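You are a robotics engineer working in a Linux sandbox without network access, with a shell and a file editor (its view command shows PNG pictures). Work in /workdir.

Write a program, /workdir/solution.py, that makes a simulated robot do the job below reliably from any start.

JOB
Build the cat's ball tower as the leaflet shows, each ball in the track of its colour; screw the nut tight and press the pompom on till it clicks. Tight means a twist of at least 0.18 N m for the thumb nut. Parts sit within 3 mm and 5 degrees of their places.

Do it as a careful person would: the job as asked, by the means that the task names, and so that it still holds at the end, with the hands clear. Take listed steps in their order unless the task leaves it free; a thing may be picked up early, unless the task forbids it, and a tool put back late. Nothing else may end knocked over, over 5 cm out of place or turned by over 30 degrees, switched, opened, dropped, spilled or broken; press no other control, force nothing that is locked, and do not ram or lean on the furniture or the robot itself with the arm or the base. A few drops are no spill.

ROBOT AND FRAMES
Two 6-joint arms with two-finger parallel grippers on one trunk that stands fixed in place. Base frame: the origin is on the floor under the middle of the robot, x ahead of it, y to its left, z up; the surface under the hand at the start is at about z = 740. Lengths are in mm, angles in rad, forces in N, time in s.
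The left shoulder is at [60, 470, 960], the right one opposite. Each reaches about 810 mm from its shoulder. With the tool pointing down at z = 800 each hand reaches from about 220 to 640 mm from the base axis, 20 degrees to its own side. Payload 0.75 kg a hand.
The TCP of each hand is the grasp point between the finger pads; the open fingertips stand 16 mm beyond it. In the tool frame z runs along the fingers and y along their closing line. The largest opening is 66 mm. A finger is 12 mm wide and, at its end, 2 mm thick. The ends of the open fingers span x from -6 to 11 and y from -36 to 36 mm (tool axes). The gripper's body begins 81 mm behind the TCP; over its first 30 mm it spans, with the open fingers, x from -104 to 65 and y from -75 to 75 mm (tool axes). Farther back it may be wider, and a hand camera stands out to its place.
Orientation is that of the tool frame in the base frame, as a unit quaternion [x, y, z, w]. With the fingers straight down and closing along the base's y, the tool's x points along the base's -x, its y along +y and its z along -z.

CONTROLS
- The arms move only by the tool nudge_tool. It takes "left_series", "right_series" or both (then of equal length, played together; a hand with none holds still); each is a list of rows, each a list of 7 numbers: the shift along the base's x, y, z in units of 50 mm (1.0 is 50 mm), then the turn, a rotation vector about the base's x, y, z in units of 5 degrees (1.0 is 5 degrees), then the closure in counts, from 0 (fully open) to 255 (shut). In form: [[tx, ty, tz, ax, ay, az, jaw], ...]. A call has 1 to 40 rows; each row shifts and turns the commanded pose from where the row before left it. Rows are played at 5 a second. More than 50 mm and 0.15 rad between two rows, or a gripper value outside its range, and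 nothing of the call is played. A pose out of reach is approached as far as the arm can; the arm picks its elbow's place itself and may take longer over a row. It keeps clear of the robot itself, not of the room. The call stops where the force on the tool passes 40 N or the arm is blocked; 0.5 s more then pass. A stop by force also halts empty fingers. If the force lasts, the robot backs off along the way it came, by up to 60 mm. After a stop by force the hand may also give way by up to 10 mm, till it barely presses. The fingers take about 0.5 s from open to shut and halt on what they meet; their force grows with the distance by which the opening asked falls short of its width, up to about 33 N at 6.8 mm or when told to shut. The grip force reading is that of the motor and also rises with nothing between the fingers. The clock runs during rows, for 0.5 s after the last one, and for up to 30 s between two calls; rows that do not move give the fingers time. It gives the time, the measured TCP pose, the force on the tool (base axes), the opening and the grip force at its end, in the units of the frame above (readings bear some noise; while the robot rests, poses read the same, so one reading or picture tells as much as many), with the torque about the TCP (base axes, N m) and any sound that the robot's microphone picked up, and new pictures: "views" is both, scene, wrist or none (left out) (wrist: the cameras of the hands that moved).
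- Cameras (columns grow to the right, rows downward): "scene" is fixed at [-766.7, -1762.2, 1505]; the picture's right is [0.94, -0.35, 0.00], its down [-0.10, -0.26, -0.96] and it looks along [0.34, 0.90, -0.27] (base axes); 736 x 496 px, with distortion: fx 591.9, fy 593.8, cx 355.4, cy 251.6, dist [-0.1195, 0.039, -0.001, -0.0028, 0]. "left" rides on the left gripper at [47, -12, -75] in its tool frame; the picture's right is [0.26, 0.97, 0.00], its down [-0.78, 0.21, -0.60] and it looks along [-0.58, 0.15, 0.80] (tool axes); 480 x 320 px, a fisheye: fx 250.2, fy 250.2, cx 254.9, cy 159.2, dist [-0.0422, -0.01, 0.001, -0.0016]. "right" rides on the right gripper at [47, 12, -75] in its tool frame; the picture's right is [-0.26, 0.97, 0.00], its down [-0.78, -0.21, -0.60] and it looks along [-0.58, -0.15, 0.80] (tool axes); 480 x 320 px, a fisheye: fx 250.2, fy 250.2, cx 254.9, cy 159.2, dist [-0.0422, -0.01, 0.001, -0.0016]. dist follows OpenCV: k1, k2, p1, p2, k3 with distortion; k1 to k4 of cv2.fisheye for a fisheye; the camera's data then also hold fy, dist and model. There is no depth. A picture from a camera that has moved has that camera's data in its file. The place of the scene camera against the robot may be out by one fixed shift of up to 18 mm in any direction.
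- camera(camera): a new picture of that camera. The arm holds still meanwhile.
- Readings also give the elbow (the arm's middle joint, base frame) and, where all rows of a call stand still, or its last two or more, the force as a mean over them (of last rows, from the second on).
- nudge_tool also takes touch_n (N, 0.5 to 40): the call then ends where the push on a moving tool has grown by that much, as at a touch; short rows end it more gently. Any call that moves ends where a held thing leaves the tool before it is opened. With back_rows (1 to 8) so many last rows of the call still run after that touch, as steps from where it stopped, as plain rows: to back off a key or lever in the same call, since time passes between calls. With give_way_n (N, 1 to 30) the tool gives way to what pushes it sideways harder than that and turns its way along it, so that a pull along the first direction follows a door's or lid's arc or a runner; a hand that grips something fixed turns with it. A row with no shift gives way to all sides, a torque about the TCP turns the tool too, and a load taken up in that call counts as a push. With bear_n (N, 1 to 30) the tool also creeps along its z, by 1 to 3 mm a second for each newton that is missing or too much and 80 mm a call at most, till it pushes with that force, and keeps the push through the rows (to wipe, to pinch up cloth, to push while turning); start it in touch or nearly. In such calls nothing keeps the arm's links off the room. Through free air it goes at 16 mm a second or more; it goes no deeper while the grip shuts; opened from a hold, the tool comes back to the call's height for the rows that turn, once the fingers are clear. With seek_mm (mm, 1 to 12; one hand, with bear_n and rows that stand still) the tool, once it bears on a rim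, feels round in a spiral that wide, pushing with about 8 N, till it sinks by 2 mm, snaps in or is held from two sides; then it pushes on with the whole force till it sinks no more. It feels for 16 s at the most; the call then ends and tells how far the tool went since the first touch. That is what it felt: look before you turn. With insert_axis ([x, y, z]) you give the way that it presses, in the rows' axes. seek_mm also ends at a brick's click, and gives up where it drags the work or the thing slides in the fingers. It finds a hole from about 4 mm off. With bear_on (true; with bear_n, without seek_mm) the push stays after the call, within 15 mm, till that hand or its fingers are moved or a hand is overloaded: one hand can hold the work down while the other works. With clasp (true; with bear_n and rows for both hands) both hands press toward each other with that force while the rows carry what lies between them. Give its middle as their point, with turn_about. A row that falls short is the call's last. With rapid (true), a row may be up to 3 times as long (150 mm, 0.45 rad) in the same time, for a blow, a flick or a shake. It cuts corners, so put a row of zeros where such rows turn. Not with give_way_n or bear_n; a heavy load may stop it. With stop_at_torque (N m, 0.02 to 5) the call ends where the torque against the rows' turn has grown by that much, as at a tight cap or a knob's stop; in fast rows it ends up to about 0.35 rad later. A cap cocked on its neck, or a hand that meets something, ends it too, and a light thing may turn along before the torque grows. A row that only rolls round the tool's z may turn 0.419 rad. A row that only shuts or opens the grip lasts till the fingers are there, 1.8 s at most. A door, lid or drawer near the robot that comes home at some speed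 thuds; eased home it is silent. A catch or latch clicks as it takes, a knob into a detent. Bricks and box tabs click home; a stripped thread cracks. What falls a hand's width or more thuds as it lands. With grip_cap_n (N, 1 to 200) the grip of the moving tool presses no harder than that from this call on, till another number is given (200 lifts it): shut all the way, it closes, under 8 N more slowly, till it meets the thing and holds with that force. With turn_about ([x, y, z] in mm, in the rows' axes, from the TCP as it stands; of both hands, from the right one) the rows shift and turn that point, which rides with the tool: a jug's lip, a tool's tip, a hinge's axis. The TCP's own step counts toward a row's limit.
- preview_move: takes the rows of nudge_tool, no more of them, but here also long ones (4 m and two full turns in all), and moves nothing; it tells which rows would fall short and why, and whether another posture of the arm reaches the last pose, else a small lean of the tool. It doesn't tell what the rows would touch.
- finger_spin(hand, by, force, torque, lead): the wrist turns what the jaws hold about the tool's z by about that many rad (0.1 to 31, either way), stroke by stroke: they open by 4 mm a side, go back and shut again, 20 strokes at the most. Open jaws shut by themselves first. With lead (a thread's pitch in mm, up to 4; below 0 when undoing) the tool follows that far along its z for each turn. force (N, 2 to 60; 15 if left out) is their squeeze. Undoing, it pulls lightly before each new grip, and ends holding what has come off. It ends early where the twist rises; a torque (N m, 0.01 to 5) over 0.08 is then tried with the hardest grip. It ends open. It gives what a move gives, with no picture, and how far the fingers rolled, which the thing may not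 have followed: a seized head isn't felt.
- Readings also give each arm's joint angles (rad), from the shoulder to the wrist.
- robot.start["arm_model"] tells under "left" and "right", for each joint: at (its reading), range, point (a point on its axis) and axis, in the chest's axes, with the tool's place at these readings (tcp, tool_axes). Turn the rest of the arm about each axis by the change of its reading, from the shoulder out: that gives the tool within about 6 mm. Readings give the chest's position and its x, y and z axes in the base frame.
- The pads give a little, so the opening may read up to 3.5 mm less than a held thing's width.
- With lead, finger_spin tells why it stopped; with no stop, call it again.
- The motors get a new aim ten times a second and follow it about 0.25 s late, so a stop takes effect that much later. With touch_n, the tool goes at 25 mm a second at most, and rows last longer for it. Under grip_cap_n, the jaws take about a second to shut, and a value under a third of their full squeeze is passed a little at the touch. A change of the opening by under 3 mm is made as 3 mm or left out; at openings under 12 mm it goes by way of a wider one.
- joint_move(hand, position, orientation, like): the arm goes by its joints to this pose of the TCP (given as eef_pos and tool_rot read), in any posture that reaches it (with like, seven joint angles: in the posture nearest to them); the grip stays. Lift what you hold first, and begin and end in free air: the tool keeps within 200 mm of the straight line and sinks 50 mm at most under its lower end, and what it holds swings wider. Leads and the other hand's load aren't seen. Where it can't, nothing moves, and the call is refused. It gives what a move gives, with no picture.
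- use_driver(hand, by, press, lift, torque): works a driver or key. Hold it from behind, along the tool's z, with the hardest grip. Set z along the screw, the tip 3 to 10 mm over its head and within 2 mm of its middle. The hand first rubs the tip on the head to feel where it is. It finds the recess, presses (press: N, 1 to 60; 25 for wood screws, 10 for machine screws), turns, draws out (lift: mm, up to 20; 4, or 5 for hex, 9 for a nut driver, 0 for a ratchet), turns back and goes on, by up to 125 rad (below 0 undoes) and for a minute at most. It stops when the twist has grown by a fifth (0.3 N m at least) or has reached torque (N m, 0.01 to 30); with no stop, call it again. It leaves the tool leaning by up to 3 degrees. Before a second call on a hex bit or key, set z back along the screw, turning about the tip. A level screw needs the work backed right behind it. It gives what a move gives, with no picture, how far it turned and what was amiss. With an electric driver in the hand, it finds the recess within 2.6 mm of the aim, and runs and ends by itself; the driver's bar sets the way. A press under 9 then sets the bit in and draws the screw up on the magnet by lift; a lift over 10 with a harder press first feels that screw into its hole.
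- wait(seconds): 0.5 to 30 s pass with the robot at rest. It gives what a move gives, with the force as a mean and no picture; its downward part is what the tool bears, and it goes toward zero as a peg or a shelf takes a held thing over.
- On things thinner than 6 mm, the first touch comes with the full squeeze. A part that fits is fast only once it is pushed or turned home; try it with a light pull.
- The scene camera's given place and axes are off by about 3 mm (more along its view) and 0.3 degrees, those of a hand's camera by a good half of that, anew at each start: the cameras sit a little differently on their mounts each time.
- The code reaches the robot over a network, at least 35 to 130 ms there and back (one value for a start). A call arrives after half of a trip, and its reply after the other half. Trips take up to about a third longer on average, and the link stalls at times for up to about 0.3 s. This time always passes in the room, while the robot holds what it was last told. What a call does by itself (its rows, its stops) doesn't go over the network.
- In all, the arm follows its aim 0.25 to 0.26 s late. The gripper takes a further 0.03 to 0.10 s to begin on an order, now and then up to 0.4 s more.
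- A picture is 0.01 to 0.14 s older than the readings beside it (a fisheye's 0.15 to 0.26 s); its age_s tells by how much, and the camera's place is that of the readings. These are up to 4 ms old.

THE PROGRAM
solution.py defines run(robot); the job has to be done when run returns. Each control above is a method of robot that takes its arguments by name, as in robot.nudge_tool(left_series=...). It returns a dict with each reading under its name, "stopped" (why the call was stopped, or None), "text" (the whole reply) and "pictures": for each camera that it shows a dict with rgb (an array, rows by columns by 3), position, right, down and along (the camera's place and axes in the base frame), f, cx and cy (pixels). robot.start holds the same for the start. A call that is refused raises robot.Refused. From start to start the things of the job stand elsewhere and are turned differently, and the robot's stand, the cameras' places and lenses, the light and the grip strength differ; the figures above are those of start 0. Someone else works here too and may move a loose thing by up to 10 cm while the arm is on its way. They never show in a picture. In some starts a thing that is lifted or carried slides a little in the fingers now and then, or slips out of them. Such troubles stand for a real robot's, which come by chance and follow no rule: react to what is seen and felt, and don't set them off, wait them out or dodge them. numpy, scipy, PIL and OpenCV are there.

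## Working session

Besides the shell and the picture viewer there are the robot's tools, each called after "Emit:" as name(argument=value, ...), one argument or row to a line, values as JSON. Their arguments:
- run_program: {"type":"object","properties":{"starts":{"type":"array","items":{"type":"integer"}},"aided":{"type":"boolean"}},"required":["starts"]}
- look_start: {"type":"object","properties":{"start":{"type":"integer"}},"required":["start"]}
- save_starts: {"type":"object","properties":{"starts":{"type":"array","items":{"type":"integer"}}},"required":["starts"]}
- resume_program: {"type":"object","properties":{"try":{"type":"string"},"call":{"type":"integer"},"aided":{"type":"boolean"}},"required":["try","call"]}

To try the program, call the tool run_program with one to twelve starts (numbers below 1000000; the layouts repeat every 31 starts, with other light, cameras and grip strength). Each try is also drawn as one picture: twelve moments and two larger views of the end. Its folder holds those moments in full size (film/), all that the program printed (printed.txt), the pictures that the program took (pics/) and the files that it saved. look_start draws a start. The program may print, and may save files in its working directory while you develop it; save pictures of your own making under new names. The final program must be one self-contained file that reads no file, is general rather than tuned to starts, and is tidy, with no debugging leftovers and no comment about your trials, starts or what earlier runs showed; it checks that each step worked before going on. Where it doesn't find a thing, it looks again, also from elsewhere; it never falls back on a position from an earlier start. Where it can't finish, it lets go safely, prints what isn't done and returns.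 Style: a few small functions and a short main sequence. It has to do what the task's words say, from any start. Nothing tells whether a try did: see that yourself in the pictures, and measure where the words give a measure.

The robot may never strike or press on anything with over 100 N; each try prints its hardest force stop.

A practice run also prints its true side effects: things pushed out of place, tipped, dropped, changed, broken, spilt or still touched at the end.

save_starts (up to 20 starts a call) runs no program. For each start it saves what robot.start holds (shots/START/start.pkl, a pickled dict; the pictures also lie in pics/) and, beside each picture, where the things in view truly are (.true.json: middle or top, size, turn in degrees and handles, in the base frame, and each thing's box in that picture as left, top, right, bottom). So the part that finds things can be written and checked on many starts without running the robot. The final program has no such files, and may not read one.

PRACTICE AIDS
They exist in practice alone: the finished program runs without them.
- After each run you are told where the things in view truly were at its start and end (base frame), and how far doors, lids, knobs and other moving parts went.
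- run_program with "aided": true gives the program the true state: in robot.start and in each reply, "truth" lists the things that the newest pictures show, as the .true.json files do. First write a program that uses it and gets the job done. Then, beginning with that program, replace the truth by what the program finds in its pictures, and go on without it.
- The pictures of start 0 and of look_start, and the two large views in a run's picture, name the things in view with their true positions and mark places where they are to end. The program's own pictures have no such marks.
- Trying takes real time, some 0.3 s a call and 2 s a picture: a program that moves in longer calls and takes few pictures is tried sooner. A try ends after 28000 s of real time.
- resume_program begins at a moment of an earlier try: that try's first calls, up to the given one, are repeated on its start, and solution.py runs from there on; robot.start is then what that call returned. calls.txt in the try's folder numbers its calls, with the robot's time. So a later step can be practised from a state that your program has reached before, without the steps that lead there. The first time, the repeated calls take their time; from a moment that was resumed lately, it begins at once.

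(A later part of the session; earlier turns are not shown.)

View /workdir/tmp/m0.png

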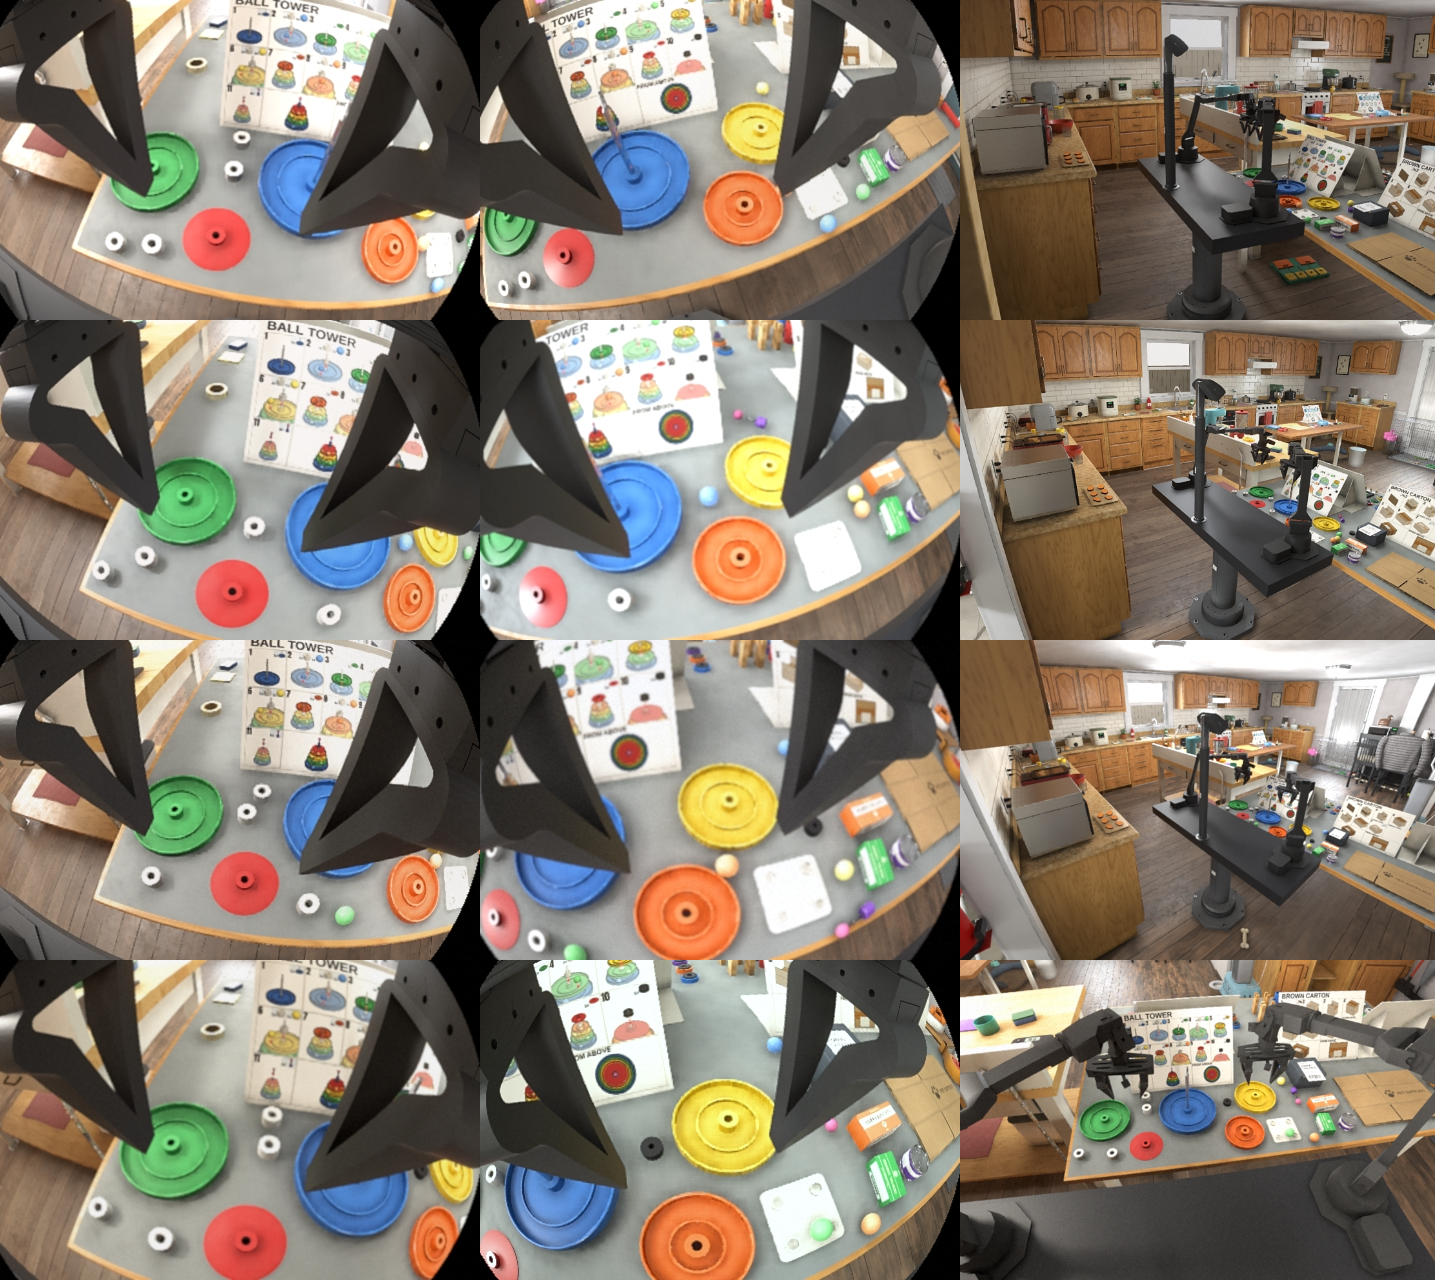

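View /workdir/tmp/m1.png

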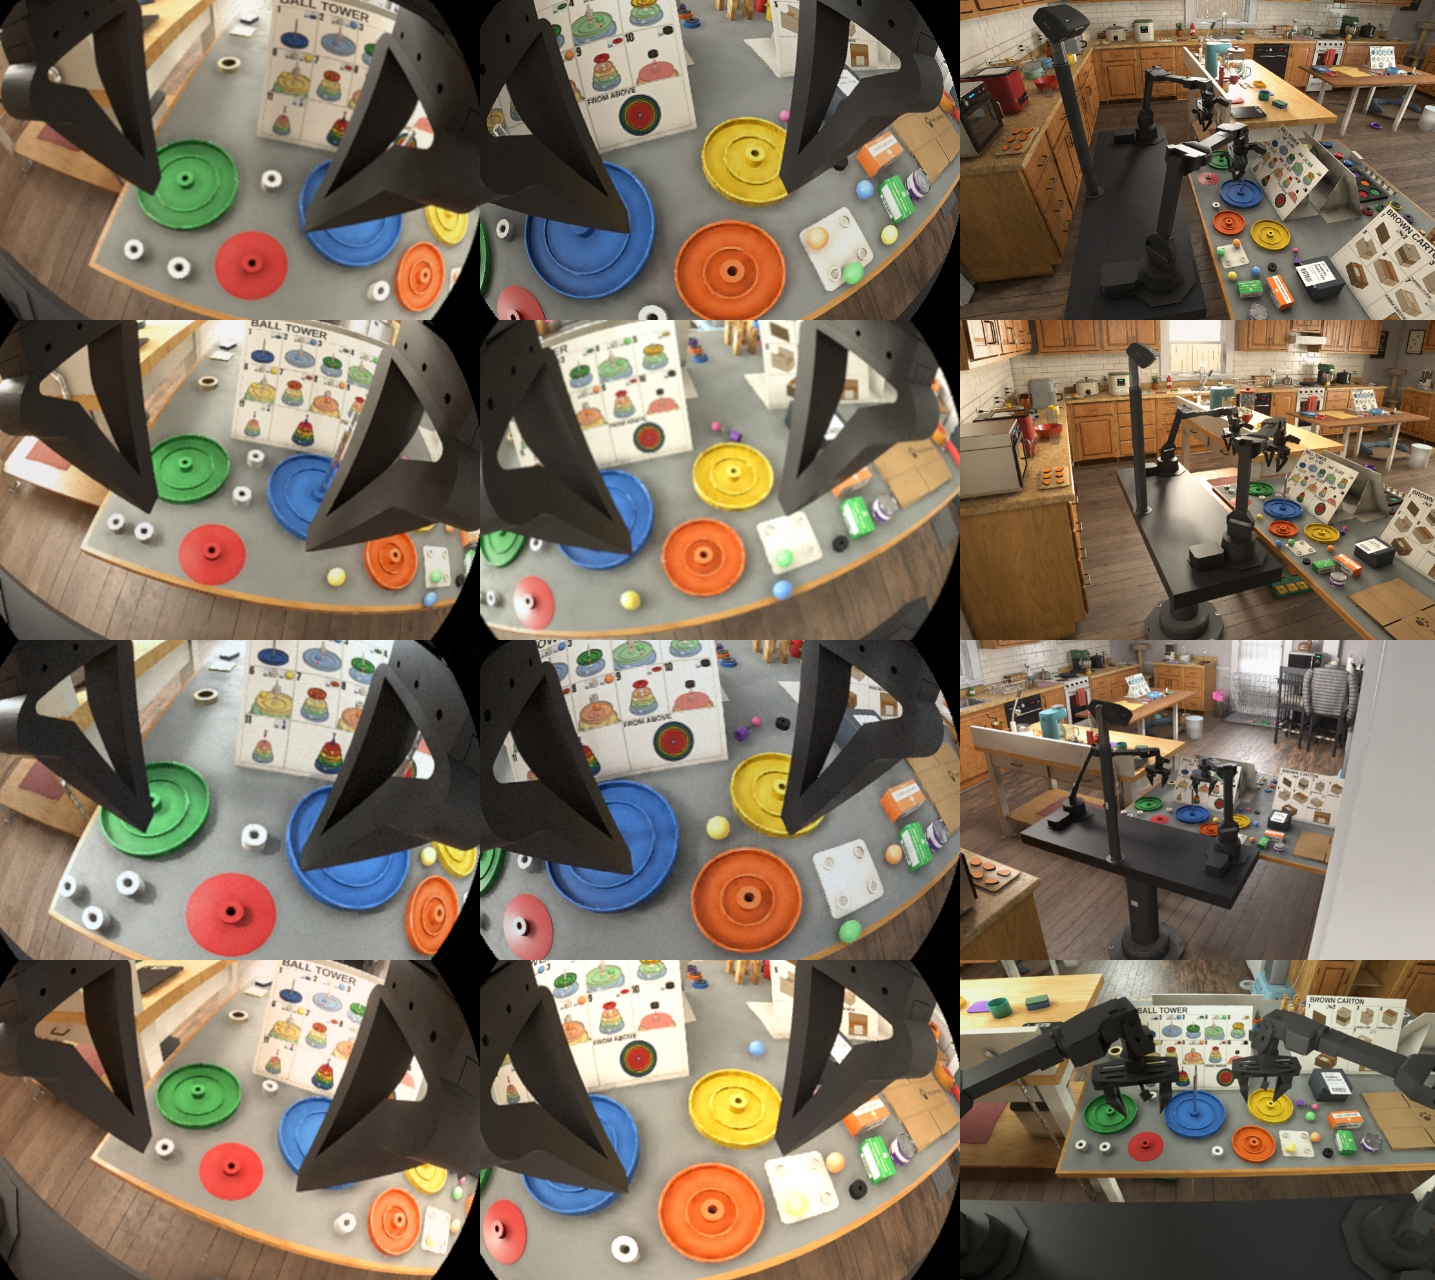

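```bash
cd /workdir; ls runs runs/*; python3 -c "
import cv2,numpy as np
a=cv2.imread('shots/3/pics/000_scene.png'); print(a.shape)
cv2.imwrite('tmp/a.png',cv2.resize(a[50:330,100:600],None,fx=3,fy=3,interpolation=cv2.INTER_CUBIC))
import pickle
for s in range(31):
    d=pickle.load(open(f'shots/{s}/start.pkl','rb'))
    p=d['pictures']
    print(s,p['scene']['position'],p['scene']['f'],p['scene']['rgb'].shape,p['left']['f'],p['right']['f'],p['left']['cx'],p['left']['cy'],p['right']['cx'],d['left_eef_pos'],d['right_eef_pos'],d['arm_model']['left']['point'][1])
"
```

```text
runs:
002_start1

runs/002_start1:
pics
(496, 736, 3)
0 [ -766.7 -1762.2  1505. ] 591.9 (496, 736, 3) 250.2 250.2 254.9 159.2 254.9 [276.5, 84.5, 1067.5] [269.1, -104.2, 1069.5] [60.0, 470.0, 0.0]
1 [ -971.1 -1267.5  1666.2] 463.0 (496, 736, 3) 250.2 250.2 254.9 159.2 254.9 [326.8, 133.8, 1058.7] [317.0, -155.6, 1033.3] [60.0, 470.0, 0.0]
2 [-993.3 -885.  1653. ] 340.5 (496, 736, 3) 250.2 250.2 254.9 159.2 254.9 [268.6, 107.2, 1069.3] [352.3, -223.3, 1005.4] [60.0, 470.0, 0.0]
3 [-121.9  -11.4 1484.9] 392.9 (496, 736, 3) 250.2 250.2 254.9 159.2 254.9 [340.4, 92.1, 1019.7] [385.7, -280.1, 979.3] [60.0, 470.0, 0.0]
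4 [  58.5 -982.4 1640.7] 416.7 (496, 736, 3) 250.2 250.2 254.9 159.2 254.9 [325.6, 136.1, 1054.4] [380.2, -169.7, 990.1] [60.0, 470.0, 0.0]
5 [ -483.  -1419.2  1602. ] 523.7 (496, 736, 3) 250.2 250.2 254.9 159.2 254.9 [283.0, 58.9, 1072.5] [340.1, -242.4, 1078.1] [60.0, 470.0, 0.0]
6 [-1500.7  -998.3  1963.9] 623.0 (496, 736, 3) 250.2 250.2 254.9 159.2 254.9 [344.2, 74.8, 985.6] [360.2, -211.1, 980.4] [60.0, 470.0, 0.0]
7 [-118.6   -1.6 1488.2] 434.8 (496, 736, 3) 250.2 250.2 254.9 159.2 254.9 [274.7, 88.7, 1072.7] [373.6, -184.2, 995.9] [60.0, 470.0, 0.0]
8 [-840.  -976.9 1623.4] 361.3 (496, 736, 3) 250.2 250.2 254.9 159.2 254.9 [346.7, 60.3, 991.6] [465.8, -329.8, 990.9] [60.0, 470.0, 0.0]
9 [ -385.3 -1466.   1519.2] 530.8 (496, 736, 3) 250.2 250.2 254.9 159.2 254.9 [348.0, 50.3, 1014.7] [483.3, -341.5, 978.5] [60.0, 470.0, 0.0]
10 [ -740.  -1668.7  2014.7] 623.0 (496, 736, 3) 250.2 250.2 254.9 159.2 254.9 [277.2, 81.0, 1082.6] [306.9, -175.2, 1062.3] [60.0, 470.0, 0.0]
11 [ -203.4 -1184.6  1412. ] 465.8 (496, 736, 3) 250.2 250.2 254.9 159.2 254.9 [285.7, 37.5, 1046.7] [369.9, -348.5, 992.8] [60.0, 470.0, 0.0]
12 [  -57.2 -1435.5  1697.6] 581.0 (496, 736, 3) 250.2 250.2 254.9 159.2 254.9 [347.1, 61.0, 1013.9] [370.0, -192.2, 977.5] [60.0, 470.0, 0.0]
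13 [ -673.  -1738.7  1761.8] 592.7 (496, 736, 3) 250.2 250.2 254.9 159.2 254.9 [338.2, 100.6, 1009.3] [371.0, -264.2, 987.7] [60.0, 470.0, 0.0]
14 [ -482.9 -1407.   1520.9] 532.1 (496, 736, 3) 250.2 250.2 254.9 159.2 254.9 [339.5, 94.6, 990.9] [328.5, -129.4, 1057.8] [60.0, 470.0, 0.0]
15 [-120.    -5.1 1486.4] 374.7 (496, 736, 3) 250.2 250.2 254.9 159.2 254.9 [272.2, 96.9, 1066.7] [324.1, -137.8, 1004.4] [60.0, 470.0, 0.0]
16 [-163.1 -968.  1808.2] 433.1 (496, 736, 3) 250.2 250.2 254.9 159.2 254.9 [281.4, 66.6, 1072.6] [371.5, -190.1, 982.8] [60.0, 470.0, 0.0]
17 [   20.7 -1021.6  1497.7] 473.3 (496, 736, 3) 250.2 250.2 254.9 159.2 254.9 [272.9, 95.3, 1060.1] [382.8, -162.3, 956.9] [60.0, 470.0, 0.0]
18 [ -516.1 -1333.4  1737.3] 502.1 (496, 736, 3) 250.2 250.2 254.9 159.2 254.9 [334.4, 113.3, 1013.6] [373.8, -183.9, 998.6] [60.0, 470.0, 0.0]
19 [ -359.3 -1810.6  1545.5] 623.0 (496, 736, 3) 250.2 250.2 254.9 159.2 254.9 [338.4, 98.7, 1013.6] [364.2, -203.6, 999.2] [60.0, 470.0, 0.0]
20 [ -276.9 -1397.9  1786.7] 557.9 (496, 736, 3) 250.2 250.2 254.9 159.2 254.9 [347.3, 59.5, 1016.5] [376.2, -262.6, 1029.6] [60.0, 470.0, 0.0]
21 [ -154.6 -1384.1  1750.9] 581.1 (496, 736, 3) 250.2 250.2 254.9 159.2 254.9 [332.2, 118.3, 1025.6] [326.1, -133.0, 1012.9] [60.0, 470.0, 0.0]
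22 [-804.5 -943.3 1641.2] 359.2 (496, 736, 3) 250.2 250.2 254.9 159.2 254.9 [262.7, 120.1, 1067.8] [403.5, -192.3, 986.7] [60.0, 470.0, 0.0]
23 [ -907.6 -1595.2  2005.9] 623.0 (496, 736, 3) 250.2 250.2 254.9 159.2 254.9 [281.0, 65.5, 1086.4] [261.4, -123.2, 1076.3] [60.0, 470.0, 0.0]
24 [ -131.5 -1331.6  1842.5] 538.4 (496, 736, 3) 250.2 250.2 254.9 159.2 254.9 [322.2, 144.6, 1010.3] [321.2, -146.3, 1050.2] [60.0, 470.0, 0.0]
25 [   26.  -1076.2  1320.6] 520.9 (496, 736, 3) 250.2 250.2 254.9 159.2 254.9 [276.0, 85.2, 1061.3] [325.6, -134.7, 1013.8] [60.0, 470.0, 0.0]
26 [ -407.8 -1331.3  1705.1] 517.9 (496, 736, 3) 250.2 250.2 254.9 159.2 254.9 [267.8, 109.3, 1077.4] [262.2, -120.7, 1085.9] [60.0, 470.0, 0.0]
27 [ -432.7 -1358.7  1651.5] 521.3 (496, 736, 3) 250.2 250.2 254.9 159.2 254.9 [329.9, 126.1, 1018.8] [318.1, -152.4, 1038.6] [60.0, 470.0, 0.0]
28 [ -605.3 -1679.4  1956.2] 623.0 (496, 736, 3) 250.2 250.2 254.9 159.2 254.9 [328.5, 130.0, 1053.8] [413.5, -235.2, 996.0] [60.0, 470.0, 0.0]
29 [ -384.2 -1743.   1828.3] 623.0 (496, 736, 3) 250.2 250.2 254.9 159.2 254.9 [324.6, 138.8, 998.7] [266.3, -112.3, 1082.2] [60.0, 470.0, 0.0]
30 [-123.7    6.3 1482.2] 335.0 (496, 736, 3) 250.2 250.2 254.9 159.2 254.9 [395.2, 131.5, 956.5] [322.0, -143.8, 997.6] [60.0, 470.0, 0.0]
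```

View /workdir/tmp/a.png

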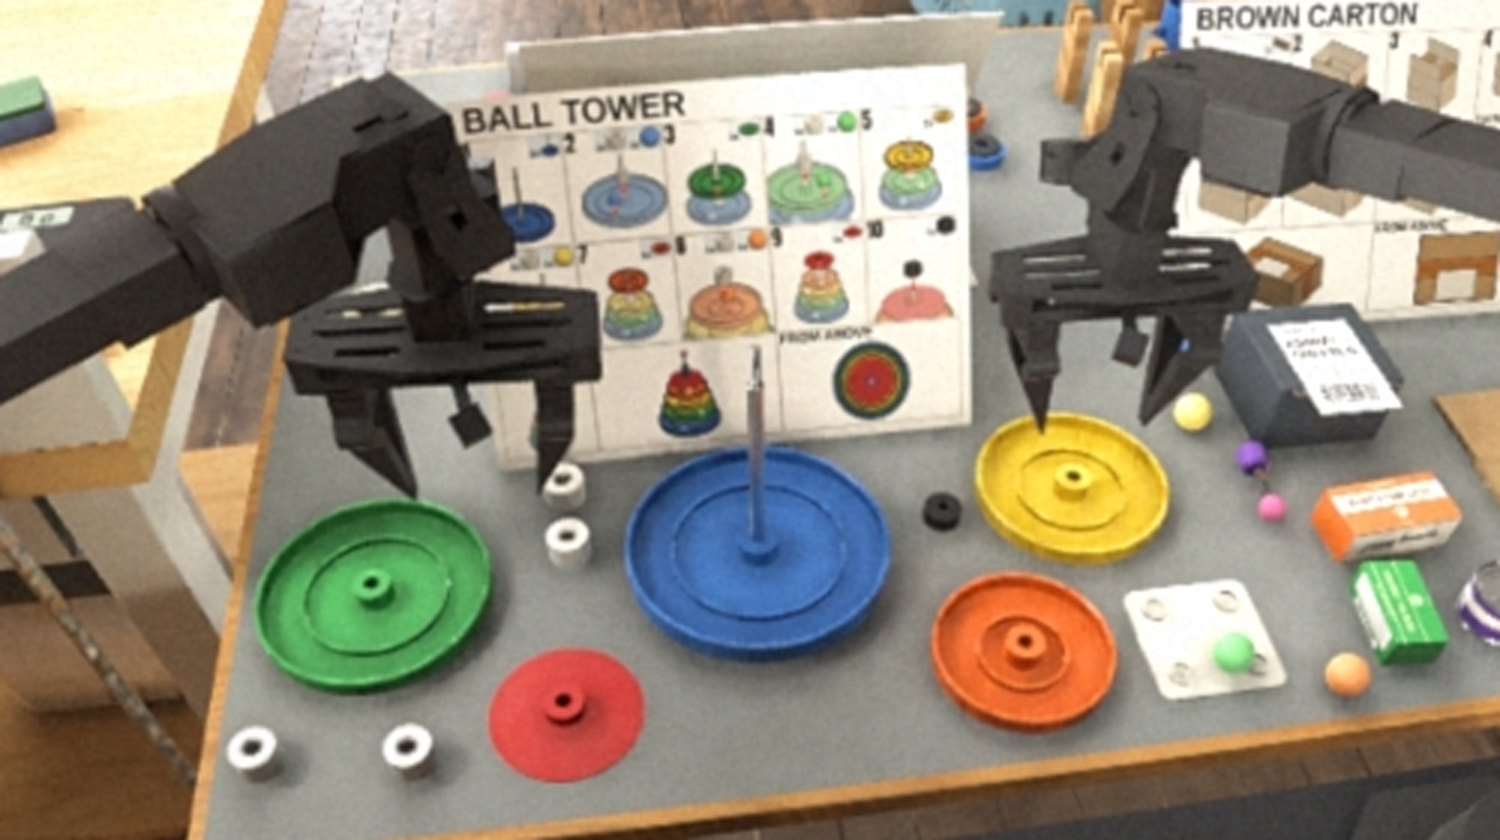

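View /workdir/runs/002_start1/pics/000_right.png

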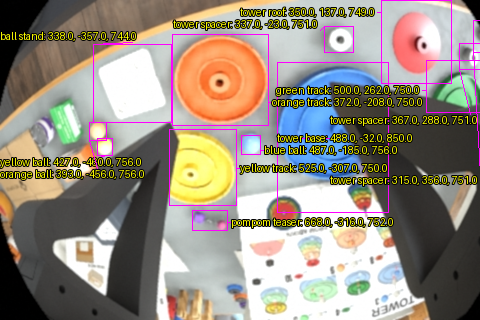

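```bash
cd /workdir; mkdir -p dev; cat > dev/base0.py <<'EOF'
import numpy as np, pickle, time
from scipy.spatial.transform import Rotation as Rot
Z=np.array([0,0,1.])
def tool(heading,tilt=0):
    a,t=np.radians(heading),np.radians(tilt)
    h=np.array([np.cos(a),np.sin(a),0])
    z=h*np.sin(t)-Z*np.cos(t); x=-h*np.cos(t)-Z*np.sin(t)
    return np.column_stack([x,np.cross(z,x),z])
LOG=[]
class Arm:
    def __init__(s,robot,side):
        s.robot,s.side=robot,side; s.jaw=0; s.take(robot.start); s.cp,s.cR=s.p.copy(),s.R.copy()
    def take(s,r):
        s.r=r; s.p=np.array(r[s.side+'_eef_pos'],float); s.R=Rot.from_quat(r[s.side+'_tool_rot']).as_matrix()
        s.q=np.array(r[s.side+'_joint angles']); s.f=np.array(r[s.side+'_contact_force']); s.open=r[s.side+'_opening']
    def go(s,p=None,R=None,jaw=None,step=35,astep=0.14,hold=0,tag='',**kw):
        p=s.cp if p is None else np.array(p,float); R=s.cR if R is None else R
        if jaw is not None: s.jaw=jaw
        d=p-s.cp; w=Rot.from_matrix(R@s.cR.T).as_rotvec()
        n=int(max(1,np.ceil(np.linalg.norm(d)/step),np.ceil(np.linalg.norm(w)/astep)))
        rows=[[*(d/n/50),*(np.degrees(w)/n/5),s.jaw]]*n+[[0]*6+[s.jaw]]*hold
        rows=[[float(v) for v in r] for r in rows]
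        r=s.robot.nudge_tool(**{s.side+'_series':rows},**kw); s.take(r); s.cp,s.cR=p,R
        print(tag,s.side,'t',r['time_s'],'cmd',p.round(1),'err',(s.p-p).round(1),'rot',np.degrees(Rot.from_matrix(s.R@R.T).as_rotvec()).round(1),'f',s.f,'q',s.q,'open',s.open,r['stopped'])
        return r
    def jm(s,p,R,**kw):
        r=s.robot.joint_move(hand=s.side,position=[float(v) for v in p],orientation=[float(v) for v in Rot.from_matrix(R).as_quat()],**kw)
        s.take(r); s.cp,s.cR=np.array(p,float),R
        print('jm',s.side,'t',r['time_s'],'err',(s.p-p).round(1),'rot',np.degrees(Rot.from_matrix(s.R@R.T).as_rotvec()).round(1),'q',s.q,r['stopped'])
        return r
    def pic(s,tag='',cam=None):
        r=s.robot.camera(camera=cam or s.side); LOG.append((tag,s.side,r)); return r
def dump():
    pickle.dump(LOG,open('log.pkl','wb'))
EOF
cat dev/base0.py > solution.py; cat >> solution.py <<'EOF'
def run(robot):
    L,R=Arm(robot,'left'),Arm(robot,'right')
    print([m for m in dir(robot) if not m.startswith('_')])
    r=L.go([300,250,1050],tool(0)); print(r['text'])
    R.go([420,-100,1060],tool(0),hold=2); r=R.pic('leaf1'); print(r['text'], r.keys())
    R.go([560,-120,1060],tool(0,10),hold=2); R.pic('leaf2')
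    R.go([600,-10,1060],tool(0,10),hold=2); R.pic('leaf3')
    R.go([610,90,1060],tool(0,10),hold=2); R.pic('leaf4')
    R.go([538,-33,1000],tool(0,0),hold=2); R.pic('rodtop')
    R.go([490,-33,970],tool(0,0),hold=2); R.pic('rodtop2')
    R.go([470,-33,930],tool(0,20),hold=2); R.pic('rodtop3')
    R.go([408,-219,900],tool(0,0),hold=2)
    R.go([408,-219,810],tool(0,0),hold=2); R.pic('orange')
    R.go([368,-459,830],tool(0,0),hold=2)
    R.go([368,-459,790],tool(0,0),hold=2); R.pic('nut')
    R.go([368,-459,860],tool(0,0))
    R.go([575,-449,860],tool(0,0))
    R.go([575,-449,810],tool(0,0),hold=2); R.pic('pom')
    R.go([450,-300,950],tool(0,0))
    L.go([403,332,900],tool(0))
    L.go([403,332,795],tool(0),hold=2); L.pic('spacer')
    L.go([410,127,840],tool(0))
    L.go([410,127,800],tool(0),hold=2); L.pic('roof')
    L.go([350,130,1000],tool(0))
    R.go([350,-130,1000],tool(0,0))
    L.go([350,60,1020],tool(-90,45),hold=2); L.pic('side1')
    R.go(jaw=128,hold=3); L.pic('side2'); R.pic('half')
    R.go(jaw=255,hold=3); R.pic('shut')
    R.go([350,-130,1000],tool(90,0),jaw=0,hold=2); L.pic('front')
    L.pic('scene','scene')
    dump()
EOF
```

```text
(no output)
```

Emit:
run_program(
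  starts=[7],
)

```text
start 7: the program ran to its end; ended at 45 s after 44 calls; force stops 0; side effects: none; picture: runs/004_start7/film.png
truly, at the start (base frame, mm): tower base middle [538.0, -33.0, 850.0], turned -90.0 degrees; blue ball middle [712.0, -398.0, 756.0], turned -57.0 degrees; tower spacer middle [403.0, 332.0, 751.0], turned -86.0 degrees; green track middle [550.0, 262.0, 750.0], turned -90.0 degrees; green ball middle [516.0, -440.0, 756.0], turned 85.0 degrees; tower spacer middle [395.0, 253.0, 751.0], turned -135.0 degrees; yellow track middle [575.0, -308.0, 750.0], turned -90.0 degrees; yellow ball middle [382.0, -332.0, 762.0], turned 177.0 degrees; tower spacer middle [376.0, -99.0, 751.0], turned 87.0 degrees; orange track middle [408.0, -219.0, 750.0], turned -87.0 degrees; orange ball middle [426.0, -430.0, 756.0], turned 137.0 degrees; tower spacer middle [622.0, 120.0, 751.0], turned -98.0 degrees; tower roof middle [410.0, 127.0, 749.0], turned -90.0 degrees; thumb nut middle [368.0, -459.0, 747.0], turned -2.0 degrees; pompom teaser middle [575.0, -449.0, 752.0], turned -109.0 degrees; ball stand middle [411.0, -365.0, 744.0], turned -94.0 degrees
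truly, at the end (base frame, mm): tower base middle [538.0, -33.0, 850.0], turned -90.0 degrees; blue ball middle [712.0, -398.0, 756.0], turned -57.0 degrees; tower spacer middle [403.0, 332.0, 751.0], turned -86.0 degrees; green track middle [550.0, 262.0, 750.0], turned -90.0 degrees; green ball middle [516.0, -440.0, 756.0], turned 85.0 degrees; tower spacer middle [395.0, 253.0, 751.0], turned -135.0 degrees; yellow track middle [575.0, -308.0, 750.0], turned -90.0 degrees; yellow ball middle [382.0, -332.0, 762.0], turned 177.0 degrees; tower spacer middle [376.0, -99.0, 751.0], turned 87.0 degrees; orange track middle [408.0, -219.0, 750.0], turned -87.0 degrees; orange ball middle [426.0, -430.0, 756.0], turned 137.0 degrees; tower spacer middle [622.0, 120.0, 751.0], turned -98.0 degrees; tower roof middle [410.0, 127.0, 749.0], turned -90.0 degrees; thumb nut middle [368.0, -459.0, 747.0], turned -2.0 degrees; pompom teaser middle [575.0, -449.0, 752.0], turned -109.0 degrees; ball stand middle [411.0, -365.0, 744.0], turned -94.0 degrees
d [ 368. -459.  790.] err [-170.  -189.7    8.3] rot [0.8 7.5 0. ] f [ 0.2 -1.4  1.1] q [-0.834  0.099  0.     2.496 -0.147  0.651 -0.714] open 66.1 None
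 right t 19.5 cmd [ 368. -459.  860.] err [-175.3 -185.2    2.5] rot [ 1.6  8.5 -0.1] f [-0.7 -0.6 -1.7] q [-0.838 -0.12   0.     2.443 -0.113  0.942 -0.764] open 66.1 None
 right t 21.3 cmd [ 575. -449.  860.] err [-176.  -188.5    4.6] rot [1.  8.3 0.1] f [-1.9  1.   0.4] q [-0.435  0.33   0.     1.813 -0.051  1.138 -0.412] open 66.1 None
 right t 22.6 cmd [ 575. -449.  810.] err [-170.2 -190.5    7.9] rot [ 0.9  7.8 -0.2] f [ 0.3 -0.9  0.4] q [-0.435  0.431  0.     1.833 -0.051  1.009 -0.403] open 66.1 None
 right t 24.6 cmd [ 450. -300.  950.] err [-169.4 -189.9    5.6] rot [0.6 8.1 0. ] f [ 2.  -0.6 -0.3] q [-8.900e-02 -2.910e-01  0.000e+00  2.241e+00 -2.000e-03  1.333e+00
 -8.900e-02] open 66.1 None
 left t 26.4 cmd [403. 332. 900.] err [-1.   1.   6.3] rot [-0.6 -0.1  0.2] f [ 1.4 -0.3  1.5] q [0.375 0.147 0.    1.916 0.01  1.072 0.372] open 66.1 None
 left t 27.9 cmd [403. 332. 795.] err [1.2 1.6 8.4] rot [-0.7 -0.2  0.1] f [-0.4 -0.6  0.2] q [0.372 0.36  0.    2.018 0.016 0.757 0.36 ] open 66.1 None
 left t 29.9 cmd [410. 127. 840.] err [-5.2  4.3 -0.8] rot [-0.5  0.3  0. ] f [-1.4  1.8 -0.1] q [0.773 0.59  0.    1.456 0.01  1.096 0.768] open 66.1 None
 left t 31.3 cmd [410. 127. 800.] err [-2.8  1.6  6.3] rot [-0.7 -0.1  0. ] f [ 0.4 -0.3  2.1] q [0.773 0.651 0.    1.468 0.009 1.014 0.768] open 66.1 None
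 left t 33.1 cmd [ 350.  130. 1000.] err [ 2.   1.8 -8.6] rot [0.8 1.1 0.1] f [-0.2 -0.5 -2. ] q [0.855 0.332 0.    1.351 0.007 1.484 0.857] open 66.1 None
 right t 34.8 cmd [ 350. -130. 1000.] err [-173.4 -188.9    2.3] rot [ 0.1  7.9 -0.1] f [-0.4 -1.6 -1.6] q [ 0.808 -0.483  0.     2.232  0.101  1.489  0.796] open 66.1 None
 left t 38.4 cmd [ 350.   60. 1020.] err [-2.2  3.2 -2.1] rot [ 0.3  1.4 -0.9] f [-1.5  1.4 -0.7] q [ 0.737  0.168  0.     1.693  0.775  0.881 -1.227] open 66.1 None
 right t 40.0 cmd [ 350. -130. 1000.] err [-173.  -187.4    3. ] rot [ 0.   8.1 -0.1] f [-2.  -0.5 -2.1] q [ 0.808 -0.476  0.     2.225  0.105  1.492  0.798] open 32.9 None
 right t 41.6 cmd [ 350. -130. 1000.] err [-173.2 -187.2    3. ] rot [ 0.   8.1 -0.1] f [-0.8 -0.6 -0.8] q [ 0.81  -0.475  0.     2.224  0.105  1.492  0.798] open 0.0 None
 right t 45.1 cmd [ 350. -130. 1000.] err [-170.4 -190.5    5.3] rot [-8.2  1.4 -0.6] f [1.  1.5 0.3] q [ 0.962 -0.454  0.     2.201 -0.063  1.525 -0.593] open 65.8 None
```

```bash
cd /workdir; ls runs/004_start7 runs/004_start7/pics; head -c 6000 runs/004_start7/printed.txt; head -20 runs/004_start7/calls.txt | cut -c1-200
```

```text
runs/004_start7:
calls.txt
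film
film.png
log.pkl
pics
printed.txt
solution.py

runs/004_start7/pics:
000_left.json
000_left.png
000_right.json
000_right.png
000_scene.json
000_scene.png
003_right.json
003_right.png
005_right.json
005_right.png
007_right.json
007_right.png
010_right.json
010_right.png
012_right.json
012_right.png
014_right.json
014_right.png
017_right.json
017_right.png
020_right.json
020_right.png
024_right.json
024_right.png
029_right.json
029_right.png
034_left.json
034_left.png
037_left.json
037_left.png
043_left.json
043_left.png
045_left.json
045_left.png
046_right.json
046_right.png
048_right.json
048_right.png
051_left.json
051_left.png
052_scene.json
052_scene.png
['Refused', 'start']
 left t 1.6 cmd [ 300.  250. 1050.] err [ 0.9 -3.1  0.4] rot [0.2 0.5 0.1] f [ 2.  -1.6  1.1] q [ 0.744 -0.096  0.     1.714  0.003  1.534  0.745] open 66.1 None
time_s: 1.6
left_eef_pos: [300.9, 246.9, 1050.4]
left_tool_rot: [-0.001, 1.0, 0.002, -0.004]
left_contact_force: [2.0, -1.6, 1.1]
left_torque: [0.05, 0.04, 0.0]
left_opening: 66.1
left_finger_force: 0.1
left_joint angles: [0.744, -0.096, 0.0, 1.714, 0.003, 1.534, 0.745]
left_elbow: [83.0, 449.1, 1264.1]
right_eef_pos: [373.8, -184.0, 995.8]
right_tool_rot: [-0.002, 1.0, -0.005, -0.005]
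right_contact_force: [1.7, 1.5, 1.3]
right_torque: [-0.03, -0.01, 0.01]
right_opening: 66.1
right_finger_force: 0.1
right_joint angles: [0.738, 0.244, 0.0, 1.464, 0.0, 1.449, 0.735]
right_elbow: [156.0, -382.0, 1236.9]
left joints allow a turn about the tool's z of: [3.665, -2.269]
chest position: [0.3, 0.1, 959.8]
chest axes: [[1.0, 0.0, 0.0], [0.0, 1.0, 0.0], [0.0, 0.0, 1.0]]
head pan, tilt: [-0.017, 0.874]
 right t 3.3 cmd [ 420. -100. 1060.] err [1.7 1.3 0.2] rot [0.  0.  0.1] f [-3.8 -4.1 -2.4] q [0.798 0.703 0.    0.494 0.    1.946 0.796] open 66.1 None
taken dict_keys(['stopped', 'text', 'taken', 'pictures'])
 right t 4.1 cmd [ 560. -120. 1060.] err [-118.1   17.    -2.4] rot [-0.2  8.9 -0.4] f [-1.7 -2.1 -1.4] q [ 0.771  0.812  0.     0.297 -0.019  2.019  0.768] open 66.1 None
 right t 5.0 cmd [ 600.  -10. 1060.] err [-157.4  -92.9   -0.5] rot [ 0.2  8.4 -0.4] f [-2.6 -1.4 -0.1] q [ 0.771  0.812  0.     0.29  -0.019  2.021  0.768] open 66.1 None
 right t 5.8 cmd [ 610.   90. 1060.] err [-167.6 -191.4   -1.3] rot [ 0.3  8.3 -0.3] f [-1.9 -1.9 -0.7] q [ 0.773  0.812  0.     0.291 -0.019  2.016  0.768] open 66.1 None
 right t 8.0 cmd [ 538.  -33. 1000.] err [-170.5 -191.2   -3.1] rot [-0.7  8.9 -0.2] f [2.7 2.7 0.5] q [0.632 0.22  0.    1.504 0.084 1.552 0.628] open 66.1 None
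 right t 9.4 cmd [490. -33. 970.] err [-171.8 -189.8   -2.6] rot [-0.6  8.9  0. ] f [2.7 2.2 0.2] q [0.71  0.117 0.    1.745 0.094 1.405 0.689] open 66.1 None
 right t 11.0 cmd [470. -33. 930.] err [-171.8 -189.7    0.7] rot [-0.5  8.9  0.3] f [ 1.4  2.  -0.4] q [ 0.895 -0.028  0.     2.066 -0.188  0.997  0.983] open 66.1 None
 right t 13.2 cmd [ 408. -219.  900.] err [-168.  -189.5    7. ] rot [ 0.7  8.  -0.1] f [ 2.   0.3 -0.6] q [ 0.278 -0.321  0.     2.45   0.054  1.147  0.253] open 66.1 None
 right t 14.7 cmd [ 408. -219.  810.] err [-168.8 -188.     9.1] rot [ 0.6  7.6 -0.3] f [1.5 0.2 1.4] q [ 0.288 -0.056  0.     2.588  0.072  0.735  0.237] open 66.1 None
 right t 17.1 cmd [ 368. -459.  830.] err [-173.2 -185.5    5.8] rot [ 1.1  7.9 -0.2] f [-1.1  1.7  0. ] q [-0.834 -0.042  0.     2.478 -0.12   0.817 -0.744] open 66.1 None
 right t 18.5 cmd [ 368. -459.  790.] err [-170.  -189.7    8.3] rot [0.8 7.5 0. ] f [ 0.2 -1.4  1.1] q [-0.834  0.099  0.     2.496 -0.147  0.651 -0.714] open 66.1 None
 right t 19.5 cmd [ 368. -459.  860.] err [-175.3 -185.2    2.5] rot [ 1.6  8.5 -0.1] f [-0.7 -0.6 -1.7] q [-0.838 -0.12   0.     2.443 -0.113  0.942 -0.764] open 66.1 None
 right t 21.3 cmd [ 575. -449.  860.] err [-176.  -188.5    4.6] rot [1.  8.3 0.1] f [-1.9  1.   0.4] q [-0.435  0.33   0.     1.813 -0.051  1.138 -0.412] open 66.1 None
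 right t 22.6 cmd [ 575. -449.  810.] err [-170.2 -190.5    7.9] rot [ 0.9  7.8 -0.2] f [ 0.3 -0.9  0.4] q [-0.435  0.431  0.     1.833 -0.051  1.009 -0.403] open 66.1 None
 right t 24.6 cmd [ 450. -300.  950.] err [-169.4 -189.9    5.6] rot [0.6 8.1 0. ] f [ 2.  -0.6 -0.3] q [-8.900e-02 -2.910e-01  0.000e+00  2.241e+00 -2.000e-03  1.333e+00
 -8.900e-02] open 66.1 None
 left t 26.4 cmd [403. 332. 900.] err [-1.   1.   6.3] rot [-0.6 -0.1  0.2] f [ 1.4 -0.3  1.5] q [0.375 0.147 0.    1.916 0.01  1.072 0.372] open 66.1 None
 left t 27.9 cmd [403. 332. 795.] err [1.2 1.6 8.4] rot [-0.7 -0.2  0.1] f [-0.4 -0.6  0.2] q [0.372 0.36  0.    2.018 0.016 0.757 0.36 ] open 66.1 None
 left t 29.9 cmd [410. 127. 840.] err [-5.2  4.3 -0.8] rot [-0.5  0.3  0. ] f [-1.4  1.8 -0.1] q [0.773 0.59  0.    1.456 0.01  1.096 0.768] open 66.1 None
 left t 31.3 cmd [410. 127. 800.] err [-2.8  1.6  6.3] rot [-0.7 -0.1  0. ] f [ 0.4 -0.3  2.1] q [0.773 0.651 0.    1.468 0.009 1.014 0.768] open 66.1 None
 left t 33.1 cmd [ 350.  130. 1000.] err [ 2.   1.8 -8.6] rot [0.8 1.1 0.1] f [-0.2 -0.5 -2. ] q [0.855 0.332 0.    1.351 0.007 1.484 0.857] open 66.1 None
 right t 34.8 cmd [ 350. -130. 1000.] err [-173.4 -188.9    2.3] rot [ 0.1  7.9 -0.1] f [-0.4 -1.6 -1.6] q [ 0.808 -0.483  0.     2.232  0.101  1.489  0.796] open 66.1 None
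 left t 38.4 cmd [ 350.   60. 1020.] err [-2.2  3.2 -2.1] rot [ 0.3  1.4 -0.9] f [-1.5  1.4 -0.7] q [ 0.737  0.168  0.     1.693  0.775  0.881 -1.227] open 66.1 None
 right t 40.0 cmd [ 350. -130. 1000.] err [-173.  -187.4    3. ] rot [ 0.   8.1 -0.1] f [-2.  -0.5 -2.1] q [ 0.808 -0.476  0.     2.225  0.105  1.492  0.798] open 32.9 None
 right t 41.6 cmd [ 350. -130. 1000.] err [-173.2 -187.2    3. ] rot [ 0.   8.1 -0.1] f [-0.8 -0.6 -0.8] q [ 0.81  -0.475  0.     2.224  0.105  1.492  0.798] open 0.0 None
 right t 45.1 cmd [ 350. -130. 1000.] err [-170.4 -190.5    5.3] rot [-8.2  1.4 -0.6] f [1.  1.5 0.3] q [ 0.962 -0.454  0.     2.201 -0.063  1.525 -0.593] open 65.8 None
1 1.6 s nudge_tool
2 3.3 s nudge_tool
3 3.4 s camera
4 4.1 s nudge_tool
5 4.2 s camera
6 5.0 s nudge_tool
7 5.0 s camera
8 5.8 s nudge_tool
9 5.8 s camera
10 8.0 s nudge_tool
11 8.0 s camera
12 9.4 s nudge_tool
13 9.4 s camera
14 11.0 s nudge_tool
15 11.0 s camera
16 13.2 s nudge_tool
17 14.7 s nudge_tool
18 14.8 s camera
19 17.1 s nudge_tool
20 18.5 s nudge_tool
```

```bash
cd /workdir; cat > dev/mont.py <<'EOF'
import sys,cv2,numpy as np,glob,os
# mont.py out scale cols files...
out,sc,cols=sys.argv[1],float(sys.argv[2]),int(sys.argv[3]); ims=[]
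for f in sys.argv[4:]:
    a=cv2.imread(f)
    if 'scene' not in f and 'film' not in f and not os.environ.get('RAW'): a=a[::-1,::-1]
    a=cv2.resize(np.ascontiguousarray(a),(int(480*sc),int(320*sc)),interpolation=cv2.INTER_CUBIC if a.shape[1]<480*sc else cv2.INTER_AREA)
    cv2.putText(a,os.path.basename(f)[:-4],(3,14),0,0.5,(0,255,255),1); ims.append(a)
while len(ims)%cols: ims.append(ims[0]*0)
cv2.imwrite(out,np.vstack([np.hstack(ims[i:i+cols]) for i in range(0,len(ims),cols)]))
EOF
P=runs/004_start7/pics; python3 dev/mont.py tmp/a.png 1.5 2 $P/003_right.png $P/034_left.png $P/037_left.png $P/043_left.png $P/048_right.png $P/052_scene.png
```

```text
(no output)
```

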